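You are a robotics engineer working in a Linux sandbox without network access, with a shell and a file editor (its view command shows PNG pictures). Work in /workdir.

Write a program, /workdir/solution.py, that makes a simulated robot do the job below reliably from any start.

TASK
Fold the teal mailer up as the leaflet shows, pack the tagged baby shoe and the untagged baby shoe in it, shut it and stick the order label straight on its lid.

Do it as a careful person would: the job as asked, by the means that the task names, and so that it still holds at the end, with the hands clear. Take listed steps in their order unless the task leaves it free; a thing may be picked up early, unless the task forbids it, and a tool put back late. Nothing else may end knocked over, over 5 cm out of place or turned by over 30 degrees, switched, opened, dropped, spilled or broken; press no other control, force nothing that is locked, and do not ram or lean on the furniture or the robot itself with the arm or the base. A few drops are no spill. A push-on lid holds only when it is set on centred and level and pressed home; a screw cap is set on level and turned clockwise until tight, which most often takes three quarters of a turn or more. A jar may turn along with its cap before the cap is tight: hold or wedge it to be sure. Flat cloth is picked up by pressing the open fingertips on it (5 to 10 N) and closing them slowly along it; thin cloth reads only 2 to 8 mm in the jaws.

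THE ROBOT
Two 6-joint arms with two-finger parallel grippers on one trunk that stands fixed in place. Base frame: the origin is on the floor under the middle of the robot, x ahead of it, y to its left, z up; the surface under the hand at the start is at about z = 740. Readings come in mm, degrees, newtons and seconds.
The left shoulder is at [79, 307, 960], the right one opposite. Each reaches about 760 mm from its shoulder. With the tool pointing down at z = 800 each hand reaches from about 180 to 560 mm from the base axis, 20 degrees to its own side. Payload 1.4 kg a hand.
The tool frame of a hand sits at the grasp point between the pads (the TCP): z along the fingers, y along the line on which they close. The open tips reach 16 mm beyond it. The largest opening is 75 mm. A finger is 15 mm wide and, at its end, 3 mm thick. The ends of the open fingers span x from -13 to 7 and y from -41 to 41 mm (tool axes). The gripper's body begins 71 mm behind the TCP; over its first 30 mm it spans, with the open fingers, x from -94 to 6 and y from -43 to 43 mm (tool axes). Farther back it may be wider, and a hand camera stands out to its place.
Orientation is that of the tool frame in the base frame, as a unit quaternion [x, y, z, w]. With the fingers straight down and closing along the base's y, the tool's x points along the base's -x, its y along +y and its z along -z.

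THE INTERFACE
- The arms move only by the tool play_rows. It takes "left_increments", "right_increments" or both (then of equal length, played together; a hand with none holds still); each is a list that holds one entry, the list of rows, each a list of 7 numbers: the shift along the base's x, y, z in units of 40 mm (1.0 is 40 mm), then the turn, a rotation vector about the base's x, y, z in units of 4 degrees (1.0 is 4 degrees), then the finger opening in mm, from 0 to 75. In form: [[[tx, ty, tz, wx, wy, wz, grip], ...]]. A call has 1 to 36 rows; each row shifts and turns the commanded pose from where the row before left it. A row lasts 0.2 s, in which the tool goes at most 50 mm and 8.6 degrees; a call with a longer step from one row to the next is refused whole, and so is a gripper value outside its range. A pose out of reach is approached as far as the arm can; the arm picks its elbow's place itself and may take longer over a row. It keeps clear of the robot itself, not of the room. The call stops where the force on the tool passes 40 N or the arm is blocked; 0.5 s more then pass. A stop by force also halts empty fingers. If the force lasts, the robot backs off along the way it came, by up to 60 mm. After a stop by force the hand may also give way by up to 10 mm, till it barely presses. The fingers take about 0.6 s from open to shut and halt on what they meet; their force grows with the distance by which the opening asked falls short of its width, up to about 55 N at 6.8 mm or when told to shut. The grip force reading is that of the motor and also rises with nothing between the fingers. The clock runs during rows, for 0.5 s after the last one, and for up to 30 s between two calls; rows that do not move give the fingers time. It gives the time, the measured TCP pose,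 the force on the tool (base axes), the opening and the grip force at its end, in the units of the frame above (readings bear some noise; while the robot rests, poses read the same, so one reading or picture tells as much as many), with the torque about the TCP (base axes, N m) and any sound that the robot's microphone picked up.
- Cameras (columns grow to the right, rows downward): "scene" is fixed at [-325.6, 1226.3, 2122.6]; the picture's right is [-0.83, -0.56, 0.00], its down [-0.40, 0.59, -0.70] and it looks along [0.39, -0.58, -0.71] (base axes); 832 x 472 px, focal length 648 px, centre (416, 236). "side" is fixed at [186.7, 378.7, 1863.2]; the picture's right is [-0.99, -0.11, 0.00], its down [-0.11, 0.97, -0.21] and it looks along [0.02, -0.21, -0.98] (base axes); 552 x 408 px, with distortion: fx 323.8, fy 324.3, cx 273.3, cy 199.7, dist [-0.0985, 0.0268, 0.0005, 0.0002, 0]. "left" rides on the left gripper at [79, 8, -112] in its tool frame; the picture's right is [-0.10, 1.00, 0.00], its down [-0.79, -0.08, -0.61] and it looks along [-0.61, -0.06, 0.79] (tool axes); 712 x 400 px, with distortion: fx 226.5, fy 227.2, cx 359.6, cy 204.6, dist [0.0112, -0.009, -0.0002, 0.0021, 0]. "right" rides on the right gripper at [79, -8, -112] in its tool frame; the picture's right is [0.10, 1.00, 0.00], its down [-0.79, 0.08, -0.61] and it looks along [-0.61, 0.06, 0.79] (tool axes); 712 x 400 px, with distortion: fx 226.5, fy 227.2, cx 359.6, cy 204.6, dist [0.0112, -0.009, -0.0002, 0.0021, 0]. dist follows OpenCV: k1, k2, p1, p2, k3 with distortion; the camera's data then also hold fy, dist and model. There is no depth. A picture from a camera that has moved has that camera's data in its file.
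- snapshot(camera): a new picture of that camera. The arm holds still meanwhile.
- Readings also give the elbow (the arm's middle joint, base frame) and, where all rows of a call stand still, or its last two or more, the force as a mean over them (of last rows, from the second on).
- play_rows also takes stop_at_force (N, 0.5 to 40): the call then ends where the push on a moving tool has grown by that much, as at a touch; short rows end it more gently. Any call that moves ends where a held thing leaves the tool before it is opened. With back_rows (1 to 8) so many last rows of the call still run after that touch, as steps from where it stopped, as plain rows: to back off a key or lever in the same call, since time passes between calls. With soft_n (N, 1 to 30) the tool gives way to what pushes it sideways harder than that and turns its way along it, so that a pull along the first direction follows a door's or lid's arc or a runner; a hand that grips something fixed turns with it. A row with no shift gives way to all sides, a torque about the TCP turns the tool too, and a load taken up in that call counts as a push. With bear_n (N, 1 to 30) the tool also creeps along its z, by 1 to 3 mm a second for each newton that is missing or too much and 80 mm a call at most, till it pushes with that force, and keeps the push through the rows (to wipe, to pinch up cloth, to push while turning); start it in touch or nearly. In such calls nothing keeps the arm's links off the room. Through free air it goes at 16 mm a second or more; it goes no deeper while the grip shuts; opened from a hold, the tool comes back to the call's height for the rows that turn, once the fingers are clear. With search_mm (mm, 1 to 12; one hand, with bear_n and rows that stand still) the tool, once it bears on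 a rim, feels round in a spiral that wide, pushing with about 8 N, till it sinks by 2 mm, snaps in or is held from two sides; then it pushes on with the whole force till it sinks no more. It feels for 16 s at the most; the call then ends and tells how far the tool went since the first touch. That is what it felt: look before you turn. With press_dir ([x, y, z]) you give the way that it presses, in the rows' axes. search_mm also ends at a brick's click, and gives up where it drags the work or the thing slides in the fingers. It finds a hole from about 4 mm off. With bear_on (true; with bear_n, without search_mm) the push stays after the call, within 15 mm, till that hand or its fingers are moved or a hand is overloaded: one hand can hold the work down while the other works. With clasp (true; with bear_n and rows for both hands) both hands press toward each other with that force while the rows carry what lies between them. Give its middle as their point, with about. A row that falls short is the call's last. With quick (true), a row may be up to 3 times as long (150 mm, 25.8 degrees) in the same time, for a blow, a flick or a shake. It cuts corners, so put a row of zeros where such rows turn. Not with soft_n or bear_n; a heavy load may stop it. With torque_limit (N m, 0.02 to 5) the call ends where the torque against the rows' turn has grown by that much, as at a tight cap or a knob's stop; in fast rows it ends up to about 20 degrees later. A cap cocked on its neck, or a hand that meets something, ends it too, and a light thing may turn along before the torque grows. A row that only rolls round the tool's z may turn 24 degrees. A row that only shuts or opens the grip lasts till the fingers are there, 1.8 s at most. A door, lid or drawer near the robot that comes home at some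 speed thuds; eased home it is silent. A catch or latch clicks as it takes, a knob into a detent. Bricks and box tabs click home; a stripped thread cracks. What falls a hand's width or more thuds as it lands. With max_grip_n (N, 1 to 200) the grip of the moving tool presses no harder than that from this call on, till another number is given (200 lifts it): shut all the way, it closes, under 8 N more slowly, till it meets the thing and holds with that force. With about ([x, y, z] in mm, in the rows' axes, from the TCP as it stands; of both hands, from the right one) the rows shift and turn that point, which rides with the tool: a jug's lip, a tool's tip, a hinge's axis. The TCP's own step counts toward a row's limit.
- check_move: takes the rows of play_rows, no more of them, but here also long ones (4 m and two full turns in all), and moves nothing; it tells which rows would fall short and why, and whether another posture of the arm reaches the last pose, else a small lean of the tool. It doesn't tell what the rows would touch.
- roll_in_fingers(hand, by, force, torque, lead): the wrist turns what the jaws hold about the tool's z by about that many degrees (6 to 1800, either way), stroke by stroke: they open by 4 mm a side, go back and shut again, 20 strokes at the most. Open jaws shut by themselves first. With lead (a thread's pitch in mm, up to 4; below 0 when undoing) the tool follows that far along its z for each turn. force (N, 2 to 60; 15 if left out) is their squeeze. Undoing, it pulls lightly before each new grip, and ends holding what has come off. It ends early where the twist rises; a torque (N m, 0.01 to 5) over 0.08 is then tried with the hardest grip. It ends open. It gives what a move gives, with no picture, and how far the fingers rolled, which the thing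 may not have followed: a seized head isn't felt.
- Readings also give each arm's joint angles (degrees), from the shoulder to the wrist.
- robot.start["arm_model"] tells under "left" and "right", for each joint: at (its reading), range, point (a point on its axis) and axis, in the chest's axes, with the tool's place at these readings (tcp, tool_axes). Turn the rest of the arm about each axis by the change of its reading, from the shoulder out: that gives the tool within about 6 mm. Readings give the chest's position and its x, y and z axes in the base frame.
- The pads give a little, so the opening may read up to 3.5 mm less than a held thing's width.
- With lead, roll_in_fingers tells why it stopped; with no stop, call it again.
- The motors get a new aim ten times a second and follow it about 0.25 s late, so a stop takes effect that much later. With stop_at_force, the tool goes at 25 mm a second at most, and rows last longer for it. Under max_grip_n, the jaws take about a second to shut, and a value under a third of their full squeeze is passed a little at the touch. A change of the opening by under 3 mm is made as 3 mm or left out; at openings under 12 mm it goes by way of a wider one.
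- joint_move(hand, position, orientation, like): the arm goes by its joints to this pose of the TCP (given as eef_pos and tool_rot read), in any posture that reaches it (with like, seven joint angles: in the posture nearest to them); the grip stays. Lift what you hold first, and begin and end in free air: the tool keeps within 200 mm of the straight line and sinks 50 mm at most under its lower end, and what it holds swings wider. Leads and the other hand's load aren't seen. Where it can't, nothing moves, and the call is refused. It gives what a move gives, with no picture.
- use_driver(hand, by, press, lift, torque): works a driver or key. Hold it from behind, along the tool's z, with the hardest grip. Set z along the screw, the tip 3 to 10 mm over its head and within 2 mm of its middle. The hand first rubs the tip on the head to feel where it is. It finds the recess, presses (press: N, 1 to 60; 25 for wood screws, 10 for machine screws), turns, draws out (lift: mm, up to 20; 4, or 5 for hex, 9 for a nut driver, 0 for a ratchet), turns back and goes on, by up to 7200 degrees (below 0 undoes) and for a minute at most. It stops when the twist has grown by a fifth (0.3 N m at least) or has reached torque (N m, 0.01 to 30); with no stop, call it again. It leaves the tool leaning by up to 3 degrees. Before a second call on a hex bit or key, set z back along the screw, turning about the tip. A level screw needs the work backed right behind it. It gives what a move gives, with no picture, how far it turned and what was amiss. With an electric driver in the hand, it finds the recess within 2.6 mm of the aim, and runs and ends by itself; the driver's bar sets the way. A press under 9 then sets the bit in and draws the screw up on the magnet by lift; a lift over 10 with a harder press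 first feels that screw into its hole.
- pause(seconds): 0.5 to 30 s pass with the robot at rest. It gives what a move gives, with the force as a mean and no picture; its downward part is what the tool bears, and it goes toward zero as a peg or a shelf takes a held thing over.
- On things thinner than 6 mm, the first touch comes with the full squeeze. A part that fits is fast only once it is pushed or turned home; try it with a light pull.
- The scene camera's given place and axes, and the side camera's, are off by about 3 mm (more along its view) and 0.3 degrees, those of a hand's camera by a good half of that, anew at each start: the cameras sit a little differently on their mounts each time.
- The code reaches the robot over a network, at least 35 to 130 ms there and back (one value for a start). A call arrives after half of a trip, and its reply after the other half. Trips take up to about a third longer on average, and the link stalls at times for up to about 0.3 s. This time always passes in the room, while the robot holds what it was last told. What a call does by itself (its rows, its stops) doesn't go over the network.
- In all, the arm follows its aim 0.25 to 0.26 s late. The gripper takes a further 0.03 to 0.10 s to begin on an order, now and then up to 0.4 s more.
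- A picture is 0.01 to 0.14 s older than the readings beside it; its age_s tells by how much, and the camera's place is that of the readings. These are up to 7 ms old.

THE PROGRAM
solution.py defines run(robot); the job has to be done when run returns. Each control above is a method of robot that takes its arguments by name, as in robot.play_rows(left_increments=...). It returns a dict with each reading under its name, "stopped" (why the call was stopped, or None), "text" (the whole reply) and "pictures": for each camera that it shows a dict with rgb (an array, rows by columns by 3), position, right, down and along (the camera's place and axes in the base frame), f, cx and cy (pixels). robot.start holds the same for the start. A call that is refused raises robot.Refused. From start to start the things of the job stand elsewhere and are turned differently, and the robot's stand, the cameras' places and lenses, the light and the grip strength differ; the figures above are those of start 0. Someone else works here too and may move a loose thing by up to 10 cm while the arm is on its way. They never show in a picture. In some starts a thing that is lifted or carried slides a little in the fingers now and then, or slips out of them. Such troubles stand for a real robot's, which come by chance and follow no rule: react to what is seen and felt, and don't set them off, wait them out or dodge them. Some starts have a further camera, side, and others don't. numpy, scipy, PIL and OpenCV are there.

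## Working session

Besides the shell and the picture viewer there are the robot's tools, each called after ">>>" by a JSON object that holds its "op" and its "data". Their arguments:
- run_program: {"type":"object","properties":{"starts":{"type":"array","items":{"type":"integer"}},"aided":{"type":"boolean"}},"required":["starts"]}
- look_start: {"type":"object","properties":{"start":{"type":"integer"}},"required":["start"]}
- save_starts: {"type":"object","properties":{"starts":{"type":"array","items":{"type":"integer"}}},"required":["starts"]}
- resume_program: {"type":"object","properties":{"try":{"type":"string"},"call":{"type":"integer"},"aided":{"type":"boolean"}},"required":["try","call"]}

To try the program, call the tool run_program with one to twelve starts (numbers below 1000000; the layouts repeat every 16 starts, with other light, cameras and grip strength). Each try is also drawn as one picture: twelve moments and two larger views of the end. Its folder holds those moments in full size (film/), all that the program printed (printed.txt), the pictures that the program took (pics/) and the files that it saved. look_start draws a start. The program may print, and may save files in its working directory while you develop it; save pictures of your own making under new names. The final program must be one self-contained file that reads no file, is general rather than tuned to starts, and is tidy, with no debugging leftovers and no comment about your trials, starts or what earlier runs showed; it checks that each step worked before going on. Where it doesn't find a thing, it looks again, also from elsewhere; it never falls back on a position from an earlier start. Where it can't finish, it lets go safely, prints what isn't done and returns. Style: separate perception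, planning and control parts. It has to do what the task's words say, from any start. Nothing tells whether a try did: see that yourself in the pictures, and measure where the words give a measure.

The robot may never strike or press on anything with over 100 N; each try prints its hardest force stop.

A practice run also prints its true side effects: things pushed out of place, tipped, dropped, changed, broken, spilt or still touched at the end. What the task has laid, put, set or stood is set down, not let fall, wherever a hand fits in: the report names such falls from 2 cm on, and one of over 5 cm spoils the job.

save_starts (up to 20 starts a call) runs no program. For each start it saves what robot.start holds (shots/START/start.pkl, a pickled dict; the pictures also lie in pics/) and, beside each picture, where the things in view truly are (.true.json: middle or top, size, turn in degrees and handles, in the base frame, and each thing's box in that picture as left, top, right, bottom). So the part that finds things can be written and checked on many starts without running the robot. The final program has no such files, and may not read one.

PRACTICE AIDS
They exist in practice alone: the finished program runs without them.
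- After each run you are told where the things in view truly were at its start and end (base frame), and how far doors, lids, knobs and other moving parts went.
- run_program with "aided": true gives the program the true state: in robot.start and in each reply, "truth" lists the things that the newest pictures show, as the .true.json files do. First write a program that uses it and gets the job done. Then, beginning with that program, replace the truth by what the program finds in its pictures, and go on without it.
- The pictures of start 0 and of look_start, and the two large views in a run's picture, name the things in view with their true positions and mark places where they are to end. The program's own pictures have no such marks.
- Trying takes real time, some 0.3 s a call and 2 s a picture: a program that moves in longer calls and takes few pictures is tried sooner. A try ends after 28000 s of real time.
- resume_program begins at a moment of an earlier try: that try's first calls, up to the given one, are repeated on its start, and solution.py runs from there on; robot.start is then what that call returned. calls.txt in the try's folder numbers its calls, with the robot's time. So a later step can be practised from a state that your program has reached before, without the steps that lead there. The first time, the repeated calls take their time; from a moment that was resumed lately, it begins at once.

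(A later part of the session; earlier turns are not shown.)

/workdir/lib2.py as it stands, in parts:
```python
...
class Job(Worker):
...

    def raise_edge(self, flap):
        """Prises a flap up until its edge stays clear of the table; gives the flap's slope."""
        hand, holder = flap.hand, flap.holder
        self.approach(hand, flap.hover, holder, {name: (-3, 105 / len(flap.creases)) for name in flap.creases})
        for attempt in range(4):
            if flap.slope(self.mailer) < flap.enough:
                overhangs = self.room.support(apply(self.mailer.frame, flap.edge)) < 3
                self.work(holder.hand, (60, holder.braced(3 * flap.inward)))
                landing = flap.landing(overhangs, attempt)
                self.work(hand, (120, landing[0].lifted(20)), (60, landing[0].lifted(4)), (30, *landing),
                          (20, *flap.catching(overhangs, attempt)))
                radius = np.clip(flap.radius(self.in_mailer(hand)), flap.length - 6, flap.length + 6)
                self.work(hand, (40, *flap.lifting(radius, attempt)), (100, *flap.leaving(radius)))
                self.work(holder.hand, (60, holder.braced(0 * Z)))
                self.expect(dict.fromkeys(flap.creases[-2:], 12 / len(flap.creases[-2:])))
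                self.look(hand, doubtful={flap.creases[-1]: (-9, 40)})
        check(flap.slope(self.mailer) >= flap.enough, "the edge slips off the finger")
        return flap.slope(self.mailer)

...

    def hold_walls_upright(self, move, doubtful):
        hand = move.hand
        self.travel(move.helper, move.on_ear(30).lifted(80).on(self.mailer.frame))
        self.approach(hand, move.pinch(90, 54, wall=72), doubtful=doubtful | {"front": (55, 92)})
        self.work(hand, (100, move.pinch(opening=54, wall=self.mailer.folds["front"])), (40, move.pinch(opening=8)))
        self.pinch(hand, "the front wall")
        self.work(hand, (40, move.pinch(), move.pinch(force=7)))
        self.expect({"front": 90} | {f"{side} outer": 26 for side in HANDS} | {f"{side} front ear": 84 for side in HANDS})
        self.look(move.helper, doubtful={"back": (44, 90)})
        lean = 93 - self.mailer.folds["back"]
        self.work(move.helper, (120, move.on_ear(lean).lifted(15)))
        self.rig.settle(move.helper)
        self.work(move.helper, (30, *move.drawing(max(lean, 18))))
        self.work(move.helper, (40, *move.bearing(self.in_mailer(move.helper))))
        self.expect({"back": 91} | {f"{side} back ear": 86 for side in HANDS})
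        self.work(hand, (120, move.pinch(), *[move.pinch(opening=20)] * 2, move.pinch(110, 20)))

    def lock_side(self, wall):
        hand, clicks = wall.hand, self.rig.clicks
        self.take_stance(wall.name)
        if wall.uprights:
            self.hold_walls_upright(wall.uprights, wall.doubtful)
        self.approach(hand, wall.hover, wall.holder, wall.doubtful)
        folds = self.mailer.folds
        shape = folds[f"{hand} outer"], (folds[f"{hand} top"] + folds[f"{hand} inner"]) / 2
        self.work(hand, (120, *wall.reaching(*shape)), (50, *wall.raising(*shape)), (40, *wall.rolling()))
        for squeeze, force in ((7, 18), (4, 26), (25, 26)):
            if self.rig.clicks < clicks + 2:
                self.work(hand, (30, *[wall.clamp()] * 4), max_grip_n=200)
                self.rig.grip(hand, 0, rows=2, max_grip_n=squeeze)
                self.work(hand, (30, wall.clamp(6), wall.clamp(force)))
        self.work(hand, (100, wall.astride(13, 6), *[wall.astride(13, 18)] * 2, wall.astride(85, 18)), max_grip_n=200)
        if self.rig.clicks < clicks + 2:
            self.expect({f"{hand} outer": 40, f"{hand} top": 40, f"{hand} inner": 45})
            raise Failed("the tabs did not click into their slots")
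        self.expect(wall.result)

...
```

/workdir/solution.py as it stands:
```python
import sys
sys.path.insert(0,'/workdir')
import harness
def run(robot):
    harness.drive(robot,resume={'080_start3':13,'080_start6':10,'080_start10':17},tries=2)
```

```bash
cd /workdir; ls -lt --time-style=full-iso runs | head -4; for d in $(ls -d runs/08[1-9]*); do echo "== $d"; ls -l --time-style=full-iso $d/solution.py $d/log.txt | cut -c30-; grep -v "^  pinch" $d/log.txt | cut -c1-200; done
```

```text
total 408
drwxr-xr-x 4 agent agent 4096 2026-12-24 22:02:47.256836361 +0000 082_start10
drwxr-xr-x 4 agent agent 4096 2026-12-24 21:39:21.316784975 +0000 081_start3
drwxr-xr-x 4 agent agent 4096 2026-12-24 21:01:03.324700985 +0000 080_start3
== runs/081_start3
 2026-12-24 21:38:35.663260818 +0000 runs/081_start3/log.txt
 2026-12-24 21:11:36.999116718 +0000 runs/081_start3/solution.py
cwd /workdir/runs/081_start3
STEP 13 call 233 t=465 cpu=0 fold the right front ear
  look 237 rl (391,-5,-90) mv 1/0 err(-0,1,-1) tilt 0  [n521 ov0.94]  0.6s
  look 240 r (391,-5,-90) mv 1/0 err(-0,0,-1) tilt 0  [n240 ov0.92]  0.3s
  look 247 r (387,-6,-91) mv 3/1 err(-0,0,-0) tilt 0 Rfe=81/78 [n295 ov0.96]  0.7s
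STEP 14 call 247 t=497 cpu=3 fold the right back ear
  look 249 r (386,-6,-91) mv 1/0 err(0,-1,-1) tilt 0  [n211 ov0.89]  0.3s
  look 256 r (390,-7,-90) mv 4/1 err(0,-0,-1) tilt 0 Rbe=79/78 [n354 ov0.97]  0.7s
STEP 15 call 256 t=518 cpu=4 fold the left front ear
  look 260 lr (391,-7,-90) mv 1/0 err(1,1,-1) tilt 0  [n604 ov0.95]  0.8s
  look 263 l (391,-7,-90) mv 0/0 err(1,1,-1) tilt 0  [n271 ov0.94]  0.3s
  look 270 l (391,-6,-90) mv 1/0 err(-0,0,-1) tilt 0 Lfe=79/78 [n351 ov0.95]  0.5s
STEP 16 call 270 t=547 cpu=6 fold the left back ear
  look 272 l (390,-6,-90) mv 1/0 err(-0,-1,-0) tilt 0  [n239 ov0.91]  0.3s
  look 279 l (393,-6,-90) mv 4/1 err(-0,1,-0) tilt 0 Lbe=78/78 [n395 ov0.98]  0.8s
STEP 17 call 279 t=568 cpu=7 raise the right outer wall
  look 283 rl (392,-6,-90) mv 1/0 err(-0,-0,-0) tilt 0 Ro=-0/-0 Rt=-0/-0 Ri=-0/0 [n667 ov0.97]  0.9s
  look 286 r (392,-6,-90) mv 0/0 err(-0,-0,-0) tilt 0  [n372 ov0.97]  0.3s
  look 291 r (392,-6,-90) mv 0/0 err(-0,0,-0) tilt 0 Rt=5/-0 Ri=-2/0 [n373 ov0.97]  0.4s
  look 296 r (392,-6,-90) mv 1/0 err(-0,-0,-0) tilt 0 Rt=6/-0 Ri=-4/0 [n381 ov0.97]  0.4s
  look 301 r (392,-6,-90) mv 0/0 err(0,-1,-0) tilt 0 Rt=6/-0 Ri=-2/1 [n376 ov0.97]  0.4s
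  look 306 r (393,-7,-91) mv 1/0 err(0,-1,-0) tilt 0 Rt=6/-0 Ri=-2/2 [n374 ov0.97]  0.4s
>> Trouble trying to raise the right outer wall: the edge slips off the finger.
  look 313 rl (392,-7,-90) mv 1/0 err(0,-1,-0) tilt 0 Ro=-1/0 Rt=7/-0 Ri=-1/2 [n610 ov0.96]  0.9s
  look 316 r (391,-6,-90) mv 1/0 err(-0,-2,-0) tilt 0 Rt=6/-0 [n386 ov0.97]  0.3s
  look 321 r (392,-7,-90) mv 1/0 err(0,-1,-0) tilt 0 Rt=6/-1 Ri=-2/4 [n373 ov0.97]  0.4s
  look 326 r (393,-7,-90) mv 1/0 err(0,-0,-0) tilt 0 Rt=6/-0 Ri=1/5 [n364 ov0.97]  0.4s
  look 332 r (393,-5,-91) mv 1/0 err(-1,-0,-1) tilt 0 Ro=31/28 Rt=20/8 Ri=9/28 [n426 ov0.95]  0.7s
STEP 18 call 332 t=688 cpu=14 raise the left outer wall
  look 336 lr (392,-6,-90) mv 1/0 err(-1,-1,-0) tilt 0 Lo=0/0 Lt=1/-0 Li=1/0 Rt=21/8 Ri=10/28 [n519 ov0.96]  0.9s
  look 339 l (393,-7,-90) mv 1/0 err(0,-0,-0) tilt 0 Rt=21/8 Ri=10/28 [n348 ov0.97]  0.3s
  look 344 l (394,-6,-90) mv 1/0 err(-0,1,-0) tilt 0 Lt=6/-0 Li=-4/2 Rt=21/8 Ri=10/28 [n339 ov0.97]  0.4s
  look 349 l (393,-6,-90) mv 1/0 err(-0,0,-0) tilt 0 Li=0/3 Rt=21/8 Ri=10/28 [n350 ov0.97]  0.4s
  look 355 l (393,-8,-90) mv 2/0 err(2,0,-0) tilt 0 Lo=36/34 Rt=21/8 Ri=10/28 [n377 ov0.94]  0.4s
STEP 19 call 355 t=737 cpu=17 lock the right side
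  look 360 r (391,-4,-90) mv 5/0 err(-3,-2,-0) tilt 0 F=69/69 Ro=30/28 Rt=21/8 Ri=10/28 [n403 ov0.97]  0.8s
  look 364 l (388,-7,-90) mv 4/0 err(2,-1,-1) tilt 0 B=52/53 Ro=25/18 Rt=21/8 Ri=10/28 [n273 ov0.84]  0.5s
  look 372 r (389,-6,-90) mv 1/0 err(2,-1,-0) tilt 0 Ro=9 Rt=22/8 Ri=56/28 [n484 ov0.95]  1.1s
>> Trouble trying to lock the right side: the tabs did not click into their slots.
  look 391 r (390,-9,-91) mv 3/1 err(5,6,-6) tilt 0 F=73/74 Lfe=84/78 Lbe=87/78 Rfe=84/79 Rbe=84/78 Ro=18/13 Ri=45/71 [n77 ov0.86]  1.2s
  look 395 l (388,-9,-91) mv 2/0 err(1,-1,-1) tilt 0 B=55 Lo=25/16 Rfe=83/78 Ro=23/13 Rt=39/8 Ri=44/71 [n395 ov0.91]  0.7s
  look 404 r (389,-10,-90) mv 1/1 err(2,-0,-0) tilt 0 Lo=23/17 Ro=11 Rt=41/8 Ri=41/71 [n451 ov0.93]  1.1s
>> Trouble trying to lock the right side: the tabs did not click into their slots.
GAVE UP
END call 420 t=884 cpu=25
== runs/082_start10
 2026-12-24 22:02:08.267080141 +0000 runs/082_start10/log.txt
 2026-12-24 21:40:08.678433834 +0000 runs/082_start10/solution.py
cwd /workdir/runs/082_start10
STEP 17 call 281 t=572 cpu=1 raise the right outer wall
  look 285 l (373,182,-90) mv 2/0 err(-1,-1,0) tilt 0 F=73/73 [n314 ov0.95]  0.4s
  look 292 l (354,152,-90) mv 7/0 err(-0,0,1) tilt 0  [n336 ov0.95]  0.4s
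  look 295 rl (354,153,-90) mv 1/0 err(-1,-0,1) tilt 0 Ro=-1/0 Rt=-1/-0 Ri=-1/0 [n641 ov0.97]  0.9s
  look 298 r (353,152,-90) mv 1/0 err(-0,-0,1) tilt 0  [n301 ov0.97]  0.3s
  look 303 r (353,151,-90) mv 1/0 err(-0,-1,1) tilt 0 Rt=6/-0 Ri=-6/-0 [n317 ov0.97]  0.4s
  look 308 r (354,151,-90) mv 1/0 err(0,-0,1) tilt 0 Rt=5/-0 Ri=-2/0 [n327 ov0.98]  0.4s
  look 313 r (354,151,-90) mv 0/0 err(-0,-0,1) tilt 0 Rt=5/-0 Ri=-2/0 [n315 ov0.98]  0.4s
  look 318 r (353,151,-90) mv 1/0 err(0,-1,1) tilt 0 Rt=6/0 Ri=-5/0 [n327 ov0.97]  0.3s
>> Trouble trying to raise the right outer wall: the edge slips off the finger.
  look 325 rl (353,151,-90) mv 0/0 err(-0,-1,1) tilt 0 Ro=-0/0 Rt=5/0 Ri=-5/0 [n522 ov0.97]  0.8s
  look 328 r (352,150,-90) mv 2/0 err(1,-2,1) tilt 0 Rt=6/0 [n307 ov0.97]  0.3s
  look 333 r (354,151,-90) mv 3/0 err(-0,0,1) tilt 0 Rt=6/-0 Ri=-5/0 [n312 ov0.97]  0.4s
  look 338 r (354,151,-90) mv 0/0 err(-0,0,1) tilt 0 Rt=6/-0 Ri=-4/-0 [n308 ov0.97]  0.4s
  look 343 r (354,151,-90) mv 1/0 err(0,0,1) tilt 0 Rt=5/-0 Ri=-2/-0 [n318 ov0.97]  0.4s
  look 348 r (354,151,-90) mv 1/0 err(-0,-0,1) tilt 0 Rt=6/0 Ri=-3/0 [n319 ov0.98]  0.4s
>> Trouble trying to raise the right outer wall: the edge slips off the finger.
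GAVE UP
END call 352 t=731 cpu=9
```

```bash
cd /workdir && grep -E "raise_edge|raise_outer" runs/081_start3/trace.txt | sed -E 's/raise_outer_wall:[0-9]+\///; s/raise_edge/re/' | cut -c1-190 | head -44; echo; grep -E "raise_edge" runs/082_start10/trace.txt | sed -E 's/raise_outer_wall:[0-9]+\///; s/raise_edge/re/' | cut -c1-190 | head -18
```

```text
280 t570 re:2347/approach:2149/travel:2113 R goal[176. -21.  14.] d[-2.  -4.4 -2.7] f[-0. -1. -2.] w0.0
281 t573 re:2347/approach:2149/travel:2123 R goal[220.  -8.  60.] d[ 1.1  0.2 -2.4] f[ 1. -3.  0.] w0.0
282 t578 re:2347/approach:2152/travel:2123 L goal[-25.  -5.  47.] d[-0.8 -1.8 -1.8] f[ 0.  2. -1.] w0.0
285 t582 re:2347/approach:2156/bear_down:2160 L goal[-25.  -5.   2.] d[-3.1 -3.2  1.7] f[-2. -2. 20.] w0.0
287 t583 re:2351 L goal[-25.  -5.   2.] d[-2.  -3.2  2.3] f[-5. -1. 20.] w0.0
288 t587 re:2353 L(idle) goal[-25.  -5.   2.] d[-2.1 -3.1  2.3] f[-4. -1. 21.] w0.0 | R goal[208.  -8.   0.] d[-2.7 -1.7 -0.2] f[ 4. -1.  2.] w0.0
289 t592 re:2356 L(idle) goal[-25.  -5.   2.] d[-2.1 -3.1  2.3] f[-3. -1. 20.] w0.0 | R goal[220.  -8.  60.] d[-1.3 -2.2 -2.2] f[-1.  2.  0.] w0.0
290 t593 re:2357 L goal[-25.  -5.   2.] d[-3.1 -2.9  1.7] f[-1. -1. 21.] w0.0
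292 t594 re:2351 L goal[-25.  -5.   2.] d[-1.9 -3.6  2.4] f[-5. -1. 20.] w0.0
293 t598 re:2353 L(idle) goal[-25.  -5.   2.] d[-2.  -3.5  2.3] f[-6. -1. 21.] w0.0 | R goal[208.  -8.   0.] d[-2.9 -2.6  0.1] f[ 7. -0.  2.] w0.0
294 t604 re:2356 L(idle) goal[-25.  -5.   2.] d[-1.9 -3.5  2.3] f[-6. -1. 20.] w0.0 | R goal[220.  -8.  60.] d[-1.9 -1.7 -1.1] f[0. 1. 0.] w0.0
295 t605 re:2357 L goal[-25.  -5.   2.] d[-3.1 -3.4  1.8] f[-2. -1. 19.] w0.0
297 t606 re:2351 L goal[-25.  -5.   2.] d[-2.  -2.9  2.3] f[-4.  0. 20.] w0.0
298 t611 re:2353 L(idle) goal[-25.  -5.   2.] d[-2.1 -2.8  2.3] f[-5. -0. 19.] w0.0 | R goal[208.  -8.   0.] d[-3.3 -2.5  0.1] f[ 7. -0.  4.] w0.0
299 t616 re:2356 L(idle) goal[-25.  -5.   2.] d[-2.  -2.8  2.3] f[-6.  1. 19.] w0.0 | R goal[220.  -8.  60.] d[-1.1 -2.8 -0.8] f[-1.  1. -1.] w0.0
300 t617 re:2357 L goal[-25.  -5.   2.] d[-3.5 -3.7  1.5] f[-2. -0. 18.] w0.0
302 t618 re:2351 L goal[-25.  -5.   2.] d[-1.8 -3.2  2.1] f[-4. -1. 20.] w0.0
303 t623 re:2353 L(idle) goal[-25.  -5.   2.] d[-1.9 -3.2  2.1] f[-6. -1. 21.] w0.0 | R goal[208.  -8.   0.] d[-3.7 -2.2  0. ] f[ 8. -2.  2.] w0.0
304 t629 re:2356 L(idle) goal[-25.  -5.   2.] d[-1.8 -3.2  2.1] f[-5. -1. 18.] w0.0 | R goal[220.  -8.  60.] d[-1.9 -2.9 -1.3] f[-2.  2. -2.] w0.0
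305 t630 re:2357 L goal[-25.  -5.   2.] d[-3.1 -3.5  1.7] f[-2. -1. 20.] w0.0
311 t644 re:2347/approach:2149/travel:2123 R goal[220.  -8.  60.] d[-1.3 -1.2 -1.6] f[ 1. -1.  0.] w0.0
312 t649 re:2347/approach:2152/travel:2123 L goal[-25.  -5.  47.] d[ 1.2 -2.9 -0.7] f[0. 1. 2.] w0.0
315 t653 re:2347/approach:2156/bear_down:2160 L goal[-25.  -5.   2.] d[-2.4 -3.9  1.7] f[-2. -1. 19.] w0.0
317 t654 re:2351 L goal[-25.  -5.   2.] d[-0.5 -3.2  2.3] f[-3.  0. 20.] w0.0
318 t658 re:2353 L(idle) goal[-25.  -5.   2.] d[-0.5 -3.1  2.3] f[-3. -0. 19.] w0.0 | R goal[208.  -8.   0.] d[-1.9 -3.6 -0.2] f[ 5. -2.  1.] w0.0
319 t663 re:2356 L(idle) goal[-25.  -5.   2.] d[-0.4 -3.2  2.3] f[-4.  0. 19.] w0.0 | R goal[220.  -8.  60.] d[-2. -4.  0.] f[-0. -0. -1.] w0.0
320 t664 re:2357 L goal[-25.  -5.   2.] d[-1.1 -3.6  1.8] f[-0. -1. 19.] w0.0
322 t665 re:2351 L goal[-25.  -5.   2.] d[-0.6 -3.9  2.3] f[-4. -2. 20.] w0.0
323 t669 re:2353 L(idle) goal[-25.  -5.   2.] d[-0.7 -3.9  2.3] f[-5. -1. 19.] w0.0 | R goal[208.  -8.   0.] d[-2.9 -3.9  0.1] f[ 6. -1.  2.] w0.0
324 t674 re:2356 L(idle) goal[-25.  -5.   2.] d[-0.7 -3.9  2.3] f[-5. -2. 18.] w0.0 | R goal[220.  -8.  60.] d[-2.1 -2.8 -0.2] f[-0.  2. -0.] w0.0
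325 t676 re:2357 L goal[-25.  -5.   2.] d[-1.4 -3.8  1.8] f[-2.  0. 18.] w0.0
327 t680 raise_outer_wall:2414 L(idle) goal[-25.  -6.   2.] d[-1.  -4.   1.7] f[-2. -1. 20.] w0.0 | R goal[143.  -8.  70.] d[ 3.2 -1.9 -0.8] f[0. 1. 0.] w0.8
328 t681 pinch:2340/grip:2063 L(idle) goal[-25.  -6.   2.] d[-1.1 -4.   1.7] f[-1. -0. 20.] w0.0 | R goal[143.  -8.  70.] d[ 3.3 -2.  -0.9] f[0. 1. 1.] w0.8
329 t685 raise_outer_wall:2416 L(idle) goal[-25.  -6.   2.] d[-1.2 -3.9  1.7] f[-2. -1. 20.] w0.0 | R goal[148.  -8.  81.] d[ 7.  -2.1  1.1] f[ 2. -0.  1.] w0.8
330 t687 grip:2063 L(idle) goal[-25.  -6.   2.] d[-1.1 -4.   1.7] f[-1.  0. 19.] w0.0 | R goal[148.  -8.  81.] d[ 3.2 -2.8  1.4] f[ 1. -0.  0.] w30.0
331 t688 raise_outer_wall:2418 L(idle) goal[-25.  -6.   2.] d[-1.1 -4.   1.7] f[-2. -1. 20.] w0.0 | R goal[148.  -8. 141.] d[2.1 0.6 0.1] f[ 0.  0. -1.] w30.0
333 t690 re:2347/approach:2149/travel:2113 L goal[-24.  -6.  14.] d[-1.2 -5.4 -3.1] f[ 1.  1. -3.] w0.0
334 t696 re:2347/approach:2149/travel:2123 L goal[-221.   -8.   60.] d[ 0.5 -3.1 -1.5] f[-1.  0.  1.] w0.0
335 t699 re:2347/approach:2152/travel:2123 R goal[ 25. -30.  47.] d[-0.6 -2.5 -1.4] f[1. 1. 0.] w0.0
338 t702 re:2347/approach:2156/bear_down:2160 R goal[ 25. -30.   2.] d[ 1.7 -4.1 -2.4] f[ 1.  1. 18.] w0.0
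340 t704 re:2351 R goal[ 25. -30.   2.] d[ 0.9 -3.8 -2.1] f[ 2. -0. 17.] w0.0
341 t707 re:2353 L goal[-209.   -8.    0.] d[ 1.7 -2.8 -0. ] f[-5. -2.  2.] w0.0 | R(idle) goal[ 25. -30.   2.] d[ 0.9 -3.9 -2.2] f[ 3.  0. 17.] w0.0
342 t712 re:2356 L goal[-221.   -8.   60.] d[-0.3 -2.3 -1. ] f[ 0.  2. -1.] w0.0 | R(idle) goal[ 25. -30.   2.] d[ 0.9 -3.8 -2.2] f[ 3. -0. 17.] w0.0
343 t713 re:2357 R goal[ 25. -30.   2.] d[ 1.2 -4.4 -2.3] f[-1. -0. 17.] w0.0

293 t595 re:2347/approach:2149/travel:2123 R goal[221.  -8.  60.] d[ 8.3 -0.8 -7. ] f[ 2. -1.  0.] w0.0
294 t597 re:2347/approach:2152/travel:2123 L goal[-25.  -5.  47.] d[-5.3 -3.3 -1. ] f[-0. -2.  0.] w0.0
297 t600 re:2347/approach:2156/bear_down:2160 L goal[-25.  -5.   2.] d[-5.  -2.9  2.5] f[-0. -1. 20.] w0.0
299 t602 re:2351 L goal[-25.  -5.   2.] d[-4.2 -3.9  2.6] f[-5. -2. 23.] w0.0
300 t605 re:2353 L(idle) goal[-25.  -5.   2.] d[-4.3 -3.9  2.5] f[-4. -1. 23.] w0.0 | R goal[209.  -8.   0.] d[-2.3 -0.  -0.1] f[ 4. -2.  3.] w0.0
301 t611 re:2356 L(idle) goal[-25.  -5.   2.] d[-4.2 -3.5  2.5] f[-6. -2. 22.] w0.0 | R goal[221.  -8.  60.] d[ 6.4 -3.1 -7.6] f[-2.  3. -1.] w0.0
302 t612 re:2357 L goal[-25.  -5.   2.] d[-5.4 -2.9  2.5] f[-1.  0. 21.] w0.0
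304 t613 re:2351 L goal[-25.  -5.   2.] d[-4.8 -3.3  2.9] f[-4. -2. 21.] w0.0
305 t617 re:2353 L(idle) goal[-25.  -5.   2.] d[-4.8 -3.3  2.9] f[-5. -1. 22.] w0.0 | R goal[209.  -8.   0.] d[-3.5 -1.6  0.1] f[ 5. -1.  4.] w0.0
306 t623 re:2356 L(idle) goal[-25.  -5.   2.] d[-4.7 -3.3  2.9] f[-5. -1. 21.] w0.0 | R goal[221.  -8.  60.] d[ 6.3 -3.6 -7.6] f[-2.  3. -0.] w0.0
307 t624 re:2357 L goal[-25.  -5.   2.] d[-5.7 -2.4  2.3] f[-1.  1. 21.] w0.0
309 t625 re:2351 L goal[-25.  -5.   2.] d[-4.6 -4.4  2.7] f[-6. -2. 20.] w0.0
310 t630 re:2353 L(idle) goal[-25.  -5.   2.] d[-4.6 -4.3  2.6] f[-5. -1. 20.] w0.0 | R goal[209.  -8.   0.] d[-4.  -2.1 -0. ] f[4. 1. 5.] w0.0
311 t635 re:2356 L(idle) goal[-25.  -5.   2.] d[-4.5 -4.3  2.7] f[-4. -0. 20.] w0.0 | R goal[221.  -8.  60.] d[ 7.4 -3.4 -7.2] f[-2.  2. -1.] w0.0
312 t636 re:2357 L goal[-25.  -5.   2.] d[-6.1 -3.2  2.3] f[-1. -2. 18.] w0.0
314 t638 re:2351 L goal[-25.  -5.   2.] d[-4.1 -4.2  2.9] f[-4. -1. 18.] w0.0
315 t642 re:2353 L(idle) goal[-25.  -5.   2.] d[-4.4 -4.1  2.9] f[-5. -1. 21.] w0.0 | R goal[209.  -8.   0.] d[-4.  -2.7  0.1] f[ 8. -2.  3.] w0.0
316 t648 re:2356 L(idle) goal[-25.  -5.   2.] d[-4.2 -4.1  2.9] f[-4. -1. 19.] w0.0 | R goal[221.  -8.  60.] d[ 6.3 -3.9 -6.6] f[-2.  2. -0.] w0.0
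```

```bash
cd /workdir && grep -E "lock_side" runs/081_start3/trace.txt | sed -E 's/lock_side/ls/; s/hold_walls_upright/hw/' | cut -c1-190 | head -24; grep -n "def _edge\|def edge" -A28 dev.py | head -90; cat tmp/e1.py
```

```text
356 t743 ls:2444/hw:2425/travel:2123 L goal[-88.  31. 141.] d[-0.7 -1.5 -1.6] f[-1. -1. -1.] w75.0 | R(idle) goal[ 23. -29.   2.] d[ 1.3 -5.2 -2.2] f[-0. -1. 16.] w0.0
357 t744 ls:2444/hw:2426/approach:2149/travel:2113 R goal[ 23. -29.  14.] d[-1.9 -4.2 -1.8] f[-0.  0. -2.] w0.0
358 t749 ls:2444/hw:2426/approach:2149/travel:2120/rest:2130/travel:2123 L goal[-388. -105.  195.] d[ 1.  -2.3 -1.1] f[-1.  1.  0.] w75.0
359 t756 ls:2444/hw:2426/approach:2149/travel:2121/travel:2123 R goal[ 45. -72.  90.] d[-2.  -4.  -0.5] f[ 0. -1.  1.] w53.9
361 t758 ls:2444/hw:2427 R goal[ 45. -62.  28.] d[-1.8 -3.1 -0.9] f[ 1. -2.  0.] w7.8
362 t760 ls:2444/hw:2428/pinch:2340/grip:2063 R goal[ 45. -62.  28.] d[-2.1 -1.8 -0.2] f[-0. -1.  1.] w1.1
363 t761 ls:2444/hw:2429 R goal[ 45. -62.  28.] d[-1.4 -1.8 -1.1] f[ 1. -1.  7.] w1.1
365 t765 ls:2444/hw:2433 L goal[-88.  42.  74.] d[-0.4 -3.4 -1.3] f[-1. -2.  1.] w75.0 | R(idle) goal[ 42. -59.  28.] d[-1.5 -1.7 -1. ] f[-0. -1.  6.] w1.1
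366 t766 ls:2444/hw:2434/settle:2077 L goal[-88.  42.  74.] d[ 0.9 -1.2 -0.6] f[ 1.  0. -2.] w75.0 | R(idle) goal[ 42. -59.  28.] d[-1.5 -1.7 -1. ] f[ 0. -2.  6.] w1.1
367 t767 ls:2444/hw:2434/settle:2077 L goal[-88.  42.  74.] d[0.7 0.2 1. ] f[-1. -0. -1.] w75.0 | R(idle) goal[ 42. -59.  28.] d[-1.5 -1.7 -1. ] f[ 1. -0.  7.] w1.1
368 t770 ls:2444/hw:2435 L goal[-84.  12.  61.] d[ 4.5 -6.8 -0.4] f[0. 1. 4.] w74.9 | R(idle) goal[ 42. -59.  28.] d[-1.5 -1.7 -1.1] f[-1. -1.  4.] w1.1
369 t771 ls:2444/hw:2436 L goal[-84.  -1.  56.] d[1.2 3.7 2.3] f[ 1.  4. 10.] w74.8 | R(idle) goal[ 42. -59.  28.] d[-1.5 -1.6 -1.1] f[ 0. -1.  6.] w1.1
370 t773 ls:2444/hw:2438 L(idle) goal[-84.  -1.  56.] d[0.8 3.5 2.4] f[0. 3. 9.] w74.9 | R goal[ 45. -62. 110.] d[-1.5 -2.5 -0.1] f[ 0. -1. -2.] w20.2
371 t777 ls:2445/approach:2149/travel:2123 L(idle) goal[-84.  -1.  56.] d[1.  3.4 2.4] f[1. 2. 8.] w74.9 | R goal[207. -20. 118.] d[-1.6 -1.9 -0.3] f[ 0. -1.  0.] w0.0
374 t788 ls:2448 L(idle) goal[-83.  -1.  56.] d[0.2 2.7 2.2] f[1. 2. 9.] w74.8 | R goal[ 76. -20.  15.] d[-6.  -5.5 -3.2] f[-0. -0.  0.] w21.8
375 t790 ls:2451 L(idle) goal[-83.  -1.  56.] d[0.1 1.9 2.2] f[1. 2. 9.] w74.8 | R goal[ 84. -20.  14.] d[-7.3 -6.  -4.1] f[-2.  0. -1.] w1.1
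376 t791 ls:2452/grip:2063 L(idle) goal[-83.  -1.  56.] d[-0.2  2.   2.1] f[-0.  2.  9.] w74.8 | R goal[ 84. -20.  14.] d[-7.3 -6.2 -3.3] f[-2.  1. -1.] w1.8
377 t792 ls:2453 L(idle) goal[-83.  -1.  56.] d[0.4 0.7 1.7] f[1. 1. 9.] w74.8 | R goal[ 84. -20.  14.] d[-7.2 -5.5 -7.9] f[-2.  1. 10.] w2.0
378 t794 ls:2451 L(idle) goal[-83.  -1.  56.] d[0.4 0.2 1.6] f[ 0. -0. 10.] w74.8 | R goal[ 84. -20.  14.] d[-6.1 -3.3 -5.4] f[-2.  2. -3.] w1.3
379 t796 ls:2452/grip:2063 L(idle) goal[-83.  -1.  56.] d[ 0.1 -0.   1.5] f[1. 1. 8.] w74.8 | R goal[ 84. -20.  14.] d[-6.1 -3.2 -4.9] f[-1.  0. -0.] w2.0
380 t797 ls:2453 L(idle) goal[-83.  -1.  56.] d[ 0.2 -0.5  1.3] f[0. 2. 7.] w74.8 | R goal[ 84. -20.  14.] d[ -4.6  -5.3 -13. ] f[-1.  2. 16.] w2.0
381 t800 ls:2451 L(idle) goal[-83.  -1.  56.] d[ 0.2 -0.7  1.4] f[-0.  1. 10.] w74.8 | R goal[ 84. -20.  14.] d[-4.9 -3.3 -9.2] f[-1. -0. -3.] w1.3
382 t801 ls:2452/grip:2063 L(idle) goal[-83.  -1.  56.] d[-0.4 -0.7  1.4] f[ 0.  1. 10.] w74.8 | R goal[ 84. -20.  14.] d[-5.2 -2.8 -7.3] f[-1. -1. -3.] w1.5
383 t802 ls:2453 L(idle) goal[-83.  -1.  56.] d[-0.1 -0.6  1.4] f[1. 2. 6.] w74.8 | R goal[ 84. -20.  14.] d[ -4.3  -4.8 -13.1] f[-1.  3. 15.] w1.4
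241:def _edge(s,h,R,hinge,run,L,k,top,F=4.5,w=40,down=5,v=50,stops=()):
242-    """open-jaw edge lift; R leans so that the trailing finger is the lower"""
243-    hinge=np.array([*hinge,0.]);run=np.array([*run,0.]);e=hinge+L*run;tp=np.array([0,np.sign(R[:,1]@run)*w/2,16])
244-    u=lambda a:run*cosd(a)+Z*sind(a);t=lambda a:Z*cosd(a)-run*sind(a)
245-    s.go(h,s.w(h,R,tp,e+9*run+20*Z,w=w),speed=150);s.go(h,s.w(h,R,tp,e+7*run+4*Z),speed=60)
246-    s.go(h,s.w(h,R,tp,e+7*run,-Z),s.w(h,R,tp,e+7*run,-2.5*Z),s.w(h,R,tp,e+7*run,-down*Z),speed=30);out=[s.now(h,tp)]
247-    s.go(h,s.w(h,R,tp,e,-(F+down*.6)*run-down*Z),s.w(h,R,tp,e,-F*run-Z),speed=20);out.append(s.now(h,tp));r0=np.clip((out[1]-hinge)@run,L-6,L+6)
248-    way=lambda a:s.w(h,R,tp,hinge+r0*u(a),mf(a,k)/L*t(a)-np.interp(a,[40,80],[F,.8*F])*u(a));a0=0
249-    for a1 in (*stops,top):
250-        s.go(h,*[way(a) for a in np.linspace(a0,a1,int((a1-a0)/8)+2)],speed=v);p=s.now(h,tp)-hinge;a0=a1
251-        s.say('edge',*out,f'r0 {r0:.1f} r {np.hypot(p@run,p[2]):.1f} a {np.degrees(np.arctan2(p[2],p@run)):.1f}');s.look(h)
252-    ok=np.hypot(p@run,p[2])>r0-5
253-    s.go(h,s.w(h,R,tp,hinge+(r0+2)*u(top)),s.w(h,R,tp,hinge+(r0+12)*u(top-10)),s.w(h,R,tp,hinge+(r0+14)*u(top-10)+25*run),speed=100)
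254-    return ok
255-Dev.edge=_edge
256-def _preset(r,h,y=-8):
257-    Yv=y*Y
258-    ok=r.edge(h,att(10),[146.2,y],[1,0],59.3,.0012,72)
259-    def C(p,w,tl=10,f=(0,0,0)): return r.w(h,att(tl),[0,-w/2,0],np.array(p)+Yv,f,w=w)
260-    r.go(h,C([213,0,45],45),C([211,0,24],45),speed=100);r.look(h)
261-    r.go(h,*[C(roll(o,t,57),w,tl,f*tang(o+2*t)) for o,t,w,tl,f in((0,12,45,10,0),(5,20,45,10,.4),(14,27,32,6,.6),(25,31,16,3,.6))],speed=50);r.look(h)
262-    def P(o,t,w=0,k=1): return r.w(h,att(90-o-2*t),[0,0,0],roll(o,t,57)+Yv,k*mf(o,.002)/58*tang(o),w=w)
263-    r.go(h,P(25,31),P(25,31),P(25,31));r.say('w',r[h].width);r.look(h)
264-    r.go(h,P(40,24),P(55,17),P(70,11),P(86,5),speed=60);r.look(h,'scene')
265-    r.go(h,P(65,8,k=.5),P(42,12,k=0),P(42,12,30,0),P(42,12,30,0),speed=80);r.go(h,shift(0,0,40)@r[h].goal,speed=120);r.look(h)
266-Dev.preset=_preset
267-def _rollin(r,h,y=-20):
268-    Yv=y*Y
269-    def L(p,tl,w,f=(0,0,0)): return r.w(h,att(tl),[0,w/2+3,16],np.array(p)+Yv,f,w=w)
from harness import *
def truth(job,hand,name):
    job.rig.robot.snapshot(camera=hand)
    return true_folds(job.rig.robot.n-1).get(name,np.nan)
def probe(job,flap,tag,R,tp,w,F,down=5,angles=(0,2,4,6.5,6.5),speed=50):
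    h=flap.hand;b=flap.bench;L=flap.length;run=flap.run;hinge=flap.hinge;tp=np.array(tp,float)
    W=lambda r,a,rad=0,ac=0:b.way(R,tp,hinge+r*ray(a,run),w,ac*ray(a+90,run)-rad*ray(a,run))
    now=lambda:(lambda o:np.array([o@run,o[2]]))(b.locate(job.in_mailer(h),tp)-hinge)
    job.work(h,(120,W(L+7,0).lifted(20)),(60,W(L+7,0).lifted(4)),(30,*[W(L+7,0,0,-f) for f in(1,2.5,down)]))
    p0=now();out=[f'land {p0[0]-L:.1f},{p0[1]:.2f}']
    job.work(h,(20,W(L,0,F+.6*down,-down)));p1=now();out.append(f'catch {p1[0]-L:.1f},{p1[1]-p0[1]:.2f}')
    r=np.clip(p1[0],L-6,L+6)
    for a in angles:
        job.work(h,(speed,W(r,a,F,crease_moment(a,flap.stiffness)/L if a else -1)));p=now();t=truth(job,h,flap.name)
        out.append(f'| {np.hypot(*p)-L:.1f} z{p[1]-p1[1]:.1f} e{L*sind(t):.1f}')
    say(tag,*out)
    job.work(h,(60,W(r+3,angles[-1]),W(r+12,angles[-1]).lifted(10)))
def after(job):
    flap=first_folds(job.lid_side)[0]
    job.approach(flap.hand,flap.hover,flap.holder)
    job.work(flap.holder.hand,(60,flap.holder.braced(3*flap.inward)))
    s=np.sign(attitude()[:,1]@X)
    for tag,R,tp,w,F in (('open10 F6',attitude(10),(0,s*20,16),40,6),('open10 F10',attitude(10),(0,s*20,16),40,10),
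            ('open5 F6',attitude(5),(0,s*30,16),60,6),('open20 F6',attitude(20),(0,s*20,16),40,6),
            ('closed-4 F6',attitude(-4),(0,-s*3,16),0,6),('closed+6 F6',attitude(6),(0,-s*3,16),0,6),
            ('straight0',attitude(0,0,-90),(6,0,16),0,6),('straight-8',attitude(-8,0,-90),(6,0,16),0,6)):
        try: probe(job,flap,tag,R,tp,w,F)
        except Failed as e: say(tag,e)
```

```bash
cd /workdir && cat runs/079_start3/log.txt | cut -c1-200 | tail -22; for d in runs/080_start{5,6}; do sed -n '/STEP 17/,/STEP 19/p' $d/log.txt | cut -c1-120; done; for s in 2 3 4 5 6 7 10 11; do echo -n "s$s: "; sed -n '/STEP 6 /,/STEP 10 /p' runs/080_start$s/log.txt | grep -oE "STEP [0-9]+|(F|Lw|Rw|T)=[0-9-]+/[0-9-]+" | tr '\n' ' ' | sed 's/STEP /|/g'; echo; done
```

```text
  look 136 rl (387,11,-2) mv 1/0 err(-1,1,-0) tilt 0  [n125 ov0.98]  0.5s
  look 139 r (387,11,-2) mv 0/0 err(-1,1,-0) tilt 0  [n75 ov0.98]  0.2s
open10 F6 land 10.6,0.26 catch -2.4,0.87 | -1.6 z0.1 e-0.0 | -1.4 z0.8 e0.3 | -1.6 z1.4 e0.3 | -24.2 z11.5 e0.1 | -26.4 z11.5 e0.1
open10 F10 land 9.0,0.29 catch -3.9,0.97 | -3.1 z0.2 e-0.0 | -3.1 z1.3 e0.4 | -3.1 z1.8 e0.5 | -39.1 z14.6 e0.5 | -38.1 z18.5 e0.5
open5 F6 land 9.3,-0.13 catch -2.9,0.83 | -1.8 z0.0 e0.6 | -1.5 z0.3 e0.6 | -1.8 z1.1 e1.0 | -1.7 z3.4 e3.1 | -1.7 z3.3 e3.2
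open20 F6 land 8.1,0.82 catch -2.2,1.01 | -1.8 z0.3 e0.5 | -1.3 z0.4 e0.4 | -1.3 z1.5 e0.4 | -21.3 z13.0 e-0.0 | -22.3 z13.1 e-0.0
closed-4 F6 land 8.6,-0.20 catch -3.0,0.53 | -2.2 z0.4 e0.1 | -2.1 z0.5 e0.1 | -2.2 z2.2 e1.3 | -2.2 z5.3 e4.7 | -2.2 z5.3 e4.7
closed+6 F6 land 8.1,0.17 catch -3.4,0.78 | -2.7 z0.3 e0.2 | -2.6 z0.8 e0.4 | -2.5 z1.8 e1.3 | -2.5 z3.5 e3.0 | -2.4 z3.6 e3.1
straight0 land 10.1,-0.23 catch -1.9,1.18 | -1.3 z0.2 e0.5 | -1.3 z0.1 e0.6 | -1.4 z1.9 e2.2 | -1.2 z4.3 e4.5 | -1.2 z4.4 e4.6
straight-8 land 9.4,0.00 catch -2.1,0.50 | -1.3 z0.2 e0.7 | -1.3 z0.4 e0.7 | -1.2 z1.5 e1.8 | -1.4 z4.3 e4.3 | -1.3 z4.5 e4.7
END call 244 t=342 cpu=2
STEP 17 call 236 t=466 cpu=31 raise the right outer wall
  look 240 rl (376,-0,-91) mv 1/0 err(1,2,1) tilt 0 Ro=1/-0 Rt=-1/-0 Ri=-0/0 [n660 ov0.97]  0.7s
  look 243 r (376,-1,-91) mv 0/0 err(1,2,1) tilt 0  [n352 ov0.97]  0.3s
  look 248 r (377,-1,-91) mv 0/0 err(1,3,1) tilt 0 Rt=-2/4 Ri=7/1 [n363 ov0.97]  0.4s
  look 253 r (377,-1,-91) mv 0/0 err(1,3,1) tilt 0 Rt=1/7 Ri=8/4 [n348 ov0.97]  0.4s
  look 258 r (376,-1,-91) mv 0/0 err(0,2,1) tilt 0 Rt=6/10 Ri=9/4 [n350 ov0.97]  0.4s
  pinch the inner wall 0.9
  look 264 r (377,-1,-91) mv 1/0 err(1,3,0) tilt 0 Ro=36 Rt=10/21 Ri=15/6 [n435 ov0.96]  0.4s
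STEP 18 call 264 t=523 cpu=34 raise the left outer wall
  look 268 lr (377,1,-91) mv 2/0 err(-1,2,1) tilt 0 Lo=0/1 Lt=0/-0 Li=0/0 Rt=10/21 Ri=15/6 [n535 ov0.97]  0.8s
  look 271 l (377,2,-91) mv 1/0 err(-2,3,1) tilt 0 Rt=10/21 Ri=15/6 [n318 ov0.98]  0.3s
  look 276 l (377,1,-91) mv 1/0 err(-2,3,1) tilt 0 Lt=2/4 Li=5/2 Rt=10/21 Ri=15/6 [n321 ov0.98]  0.4s
  look 281 l (377,2,-91) mv 0/0 err(-2,2,1) tilt 0 Lt=4/6 Li=7/4 Rt=10/21 Ri=15/6 [n327 ov0.97]  0.4s
  look 286 l (377,2,-91) mv 0/0 err(-2,3,1) tilt 0 Lt=5/8 Li=8/4 Rt=10/21 Ri=15/6 [n319 ov0.98]  0.4s
  pinch the inner wall 0.9
  look 292 l (377,1,-91) mv 1/0 err(-1,2,1) tilt 0 Lo=34/31 Lt=11/23 Li=16/8 Rt=10/21 Ri=15/6 [n350 ov0.96]  0.4s
STEP 19 call 292 t=579 cpu=37 lock the right side
STEP 17 call 230 t=457 cpu=28 raise the right outer wall
  look 234 rl (371,1,-91) mv 1/0 err(-1,-0,1) tilt 0 Ro=0/-0 Rt=-1/-0 Ri=-1/1 [n629 ov0.97]  0.9s
  look 237 r (372,1,-91) mv 1/0 err(-0,0,1) tilt 0  [n324 ov0.97]  0.3s
  look 242 r (372,-0,-91) mv 1/0 err(1,0,1) tilt 0 Rt=-3/4 Ri=6/2 [n339 ov0.97]  0.4s
  look 247 r (373,-1,-92) mv 2/0 err(2,1,1) tilt 0 Rt=1/6 Ri=8/4 [n336 ov0.97]  0.4s
  look 252 r (372,-1,-92) mv 1/0 err(1,0,1) tilt 0 Rt=5/9 Ri=8/4 [n335 ov0.96]  0.4s
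  pinch the inner wall 0.9
  look 258 r (373,-2,-92) mv 2/0 err(1,2,0) tilt 0 Ro=34/33 Rt=10/22 Ri=15/6 [n382 ov0.96]  0.4s
STEP 18 call 258 t=513 cpu=31 raise the left outer wall
  look 262 lr (371,1,-92) mv 3/0 err(-1,-0,1) tilt 0 Lo=2/1 Lt=-2/-0 Li=1/0 Rt=11/22 Ri=16/6 [n550 ov0.97]  0.9s
  look 265 l (371,1,-91) mv 0/0 err(-1,-1,1) tilt 0 Rt=11/22 Ri=16/6 [n365 ov0.98]  0.3s
  look 270 l (371,1,-91) mv 0/0 err(-2,-1,1) tilt 0 Lt=-3/3 Li=7/2 Rt=11/22 Ri=16/6 [n366 ov0.97]  0.4s
  look 275 l (371,1,-91) mv 0/0 err(-2,-0,1) tilt 0 Lt=-1/6 Li=9/4 Rt=11/22 Ri=16/6 [n367 ov0.98]  0.5s
  look 280 l (371,1,-91) mv 0/0 err(-1,-0,1) tilt 0 Lt=4/9 Li=8/5 Rt=11/22 Ri=16/6 [n355 ov0.97]  0.5s
  pinch the inner wall 1.1
  look 286 l (373,1,-91) mv 2/0 err(-1,2,1) tilt 0 Lo=35/35 Lt=10/19 Li=15/6 Rt=11/22 Ri=16/6 [n371 ov0.96]  0.4s
STEP 19 call 286 t=570 cpu=35 lock the right side
s2: |6 F=0/0 F=11/10 F=22/21 F=76/74 |7 Rw=1/0 Rw=14/13 Rw=90/90 |8 Lw=1/0 Lw=8/7 Lw=15/15 Lw=88/88 |9 T=1/0 T=14/12 T=90/89 |10 
s3: |6 F=1/0 F=12/10 F=20/19 F=82/73 |7 Rw=-1/0 Rw=10/9 Rw=22/21 Rw=90/90 |8 Lw=-1/0 Lw=20/21 Lw=89/88 |9 T=-4/0 T=11/11 T=22/22 T=89/89 |10 
s4: |6 F=0/0 F=14/10 F=72/72 |7 Rw=-2/0 Rw=14/12 Rw=90/90 |8 Lw=-0/0 Lw=1/1 Lw=9/9 Lw=20/20 Lw=86/88 |9 T=2/0 T=13/11 T=89/88 |10 
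s5: |6 F=-1/0 F=11/9 F=20/20 F=81/73 |7 Lw=0/0 Lw=14/12 F=81/73 Lw=93/92 |8 Rw=3/0 Rw=18/16 F=81/73 Rw=88/88 |9 F=81/73 T=0/0 F=81/73 T=12/11 F=80/73 T=90/89 |10 
s6: |6 F=-1/0 F=11/11 F=22/22 F=81/73 |7 Lw=-1/0 Lw=13/12 Lw=83/90 |8 Lw=83/90 Rw=3/0 Lw=83/90 Rw=22/21 Rw=90/88 |9 T=-0/0 T=12/12 T=88/88 |10 
s7: |6 F=-0/0 F=7/10 F=19/20 F=73/74 |7 Lw=-1/0 Lw=14/13 Lw=84/91 |8 Lw=84/91 Rw=0/0 Lw=84/91 Rw=10/9 Lw=85/91 Rw=24/23 Rw=89/88 |9 T=1/0 T=11/10 T=20/20 T=90/89 |10 
s10: |6 F=0/0 F=10/10 F=20/19 F=72/73 |7 Rw=2/0 Rw=11/10 Rw=24/23 Rw=89/89 |8 Lw=2/0 Lw=12/10 Lw=89/88 |9 T=-1/0 T=15/12 T=89/88 |10 
s11: |6 F=-0/0 F=12/10 F=18/17 F=73/73 |7 Rw=-1/0 Rw=12/10 Rw=22/21 Rw=92/91 |8 Lw=-0/0 Lw=8/9 Lw=20/19 Lw=87/89 |9 T=-4/0 T=15/12 T=90/89 |10 
```

```bash
cd /workdir && grep -n "^def arm_spheres" -B32 -A28 src/a_geometry.py; grep -n "FINGER\|def finger" src/c_perception.py src/a_geometry.py | head -20
```

```text
208-    """Rough torque (N m) of the arm's own weight on each joint."""
209-    tool, joints = chain(hand, q)
210-    swing = spin(Z * -SIDE[hand] * q[0])
211-    out = joints @ swing[:, 0]
212-    grip = apply(tool, (-44, 0, -100))
213-    masses = np.array([1.3, 1.0, 0.5, 1.0])
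214-    places = np.array([out[:2].mean(), out[1:3].mean(), out[3], grip @ swing[:, 0]])
215-    pitching = [masses[i:] @ (places[i:] - out[i]) for i in range(3)]
216-    leaning = -SIDE[hand] * (grip - joints[3]) @ swing[:, 1] * cosd(q[1] + q[2] + q[3] - 180)
217-    return 0.00981 * np.array([0, *pitching, leaning, 0])
218-
219-
220-def beads(a, b, radius, count):
221-    """Spheres (x, y, z, radius) along a line."""
222-    return np.c_[np.linspace(a, b, count), np.broadcast_to(radius, count)]
223-
224-
225-_FINGER = np.vstack([beads((3, 2, 13), (-3, 11, -60), np.linspace(3, 12, 8), 8),
226-                     beads((-5, 2, 13), (-74, 11, -60), np.linspace(3, 12, 10), 10),
227-                     beads((-20, 8, -40), (-35, 8, -40), 9, 2), beads((-20, 11, -60), (-56, 11, -60), 12, 3),
228-                     [[2, 22, -61, 5]]])
229-_PALM = np.vstack([beads((-78, y, -86), (-10, y, -86), 20, 4) for y in (-27, 0, 27)]
230-                  + [beads((2, -38, -64), (2, 38, -64), 4, 2)])
231-_MOTOR = beads((-44, 0, -120), (-44, 0, -175), 33, 3)
232-_STALK = np.vstack([beads((0, 0, -125), (65, 0, -125), 15, 4), [[88, 0, -124, 24]]])
233-
234-# The parts among an arm's spheres.
235-_ENDS = np.cumsum([0, len(_FINGER), len(_FINGER), len(_PALM), len(_MOTOR), len(_STALK), 3, 5, 4])
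236-*FINGERS, PALM, MOTOR, STALK, WRIST_JOINTS, LOWER_LINK, UPPER_LINK = map(slice, _ENDS, _ENDS[1:])
237-HAND, BELOW_ELBOW = slice(WRIST_JOINTS.stop), slice(LOWER_LINK.stop)
238-
239-
240:def arm_spheres(hand, q, opening):
241-    """Spheres that cover an arm, from the fingers to the shoulder."""
242-    tool, (shoulder, elbow, wrist, cross) = chain(hand, q)
243-    local = np.vstack([(_FINGER + (0, opening / 2, 0, 0)) * (1, sign, 1, 1) for sign in (1, -1)]
244-                      + [_PALM, _MOTOR, _STALK])
245-    swing = spin(Z * -SIDE[hand] * q[0])
246-    ahead = np.cross(swing[:, 1], unit(wrist - cross))
247-    crook = elbow + swing @ spin(Y * (q[1] + q[2] - 90)) @ (50, 0, FOREARM[2])
248-    return np.vstack([carried(tool, local),
249-                      [[*(cross + reach * ahead), 37] for reach in (45, 72)], [[*wrist, 50]],
250-                      beads(crook, wrist, 38, 5), beads(elbow, shoulder, 48, 4)])
251-
252-
253-def carried(frame, spheres):
254-    return np.c_[apply(frame, spheres[:, :3]), spheres[:, 3]]
255-
256-
257-def clearance(a, b):
258-    """Smallest gap between two sets of spheres."""
259-    return (np.linalg.norm(a[:, None, :3] - b[:, :3], axis=2) - a[:, 3:] - b[:, 3]).min()
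260-
261-
262-def own_gap(spheres):
263-    """Gap between a hand and its own upper arm."""
264-    return clearance(spheres[:STALK.stop], spheres[UPPER_LINK])
265-
266-
267-class ArmModel:
268-    """Maps motor readings to the true poses of a hand and its camera.
src/c_perception.py:70:            parts = [*FINGERS, PALM, MOTOR]
src/c_perception.py:360:FINGERTIPS = np.array([[5.5, -39.7, 16.0], [5.5, 39.7, 16.0]])
src/c_perception.py:363:def fingertip_pixels(picture, mount):
src/c_perception.py:367:    for u, v in np.round(picture.project(FINGERTIPS, mount)).astype(int):
src/c_perception.py:384:            lambda x: np.r_[(pictures[0].project(FINGERTIPS, shift(*x) @ model.mount)
src/a_geometry.py:225:_FINGER = np.vstack([beads((3, 2, 13), (-3, 11, -60), np.linspace(3, 12, 8), 8),
src/a_geometry.py:235:_ENDS = np.cumsum([0, len(_FINGER), len(_FINGER), len(_PALM), len(_MOTOR), len(_STALK), 3, 5, 4])
src/a_geometry.py:236:*FINGERS, PALM, MOTOR, STALK, WRIST_JOINTS, LOWER_LINK, UPPER_LINK = map(slice, _ENDS, _ENDS[1:])
src/a_geometry.py:243:    local = np.vstack([(_FINGER + (0, opening / 2, 0, 0)) * (1, sign, 1, 1) for sign in (1, -1)]
```

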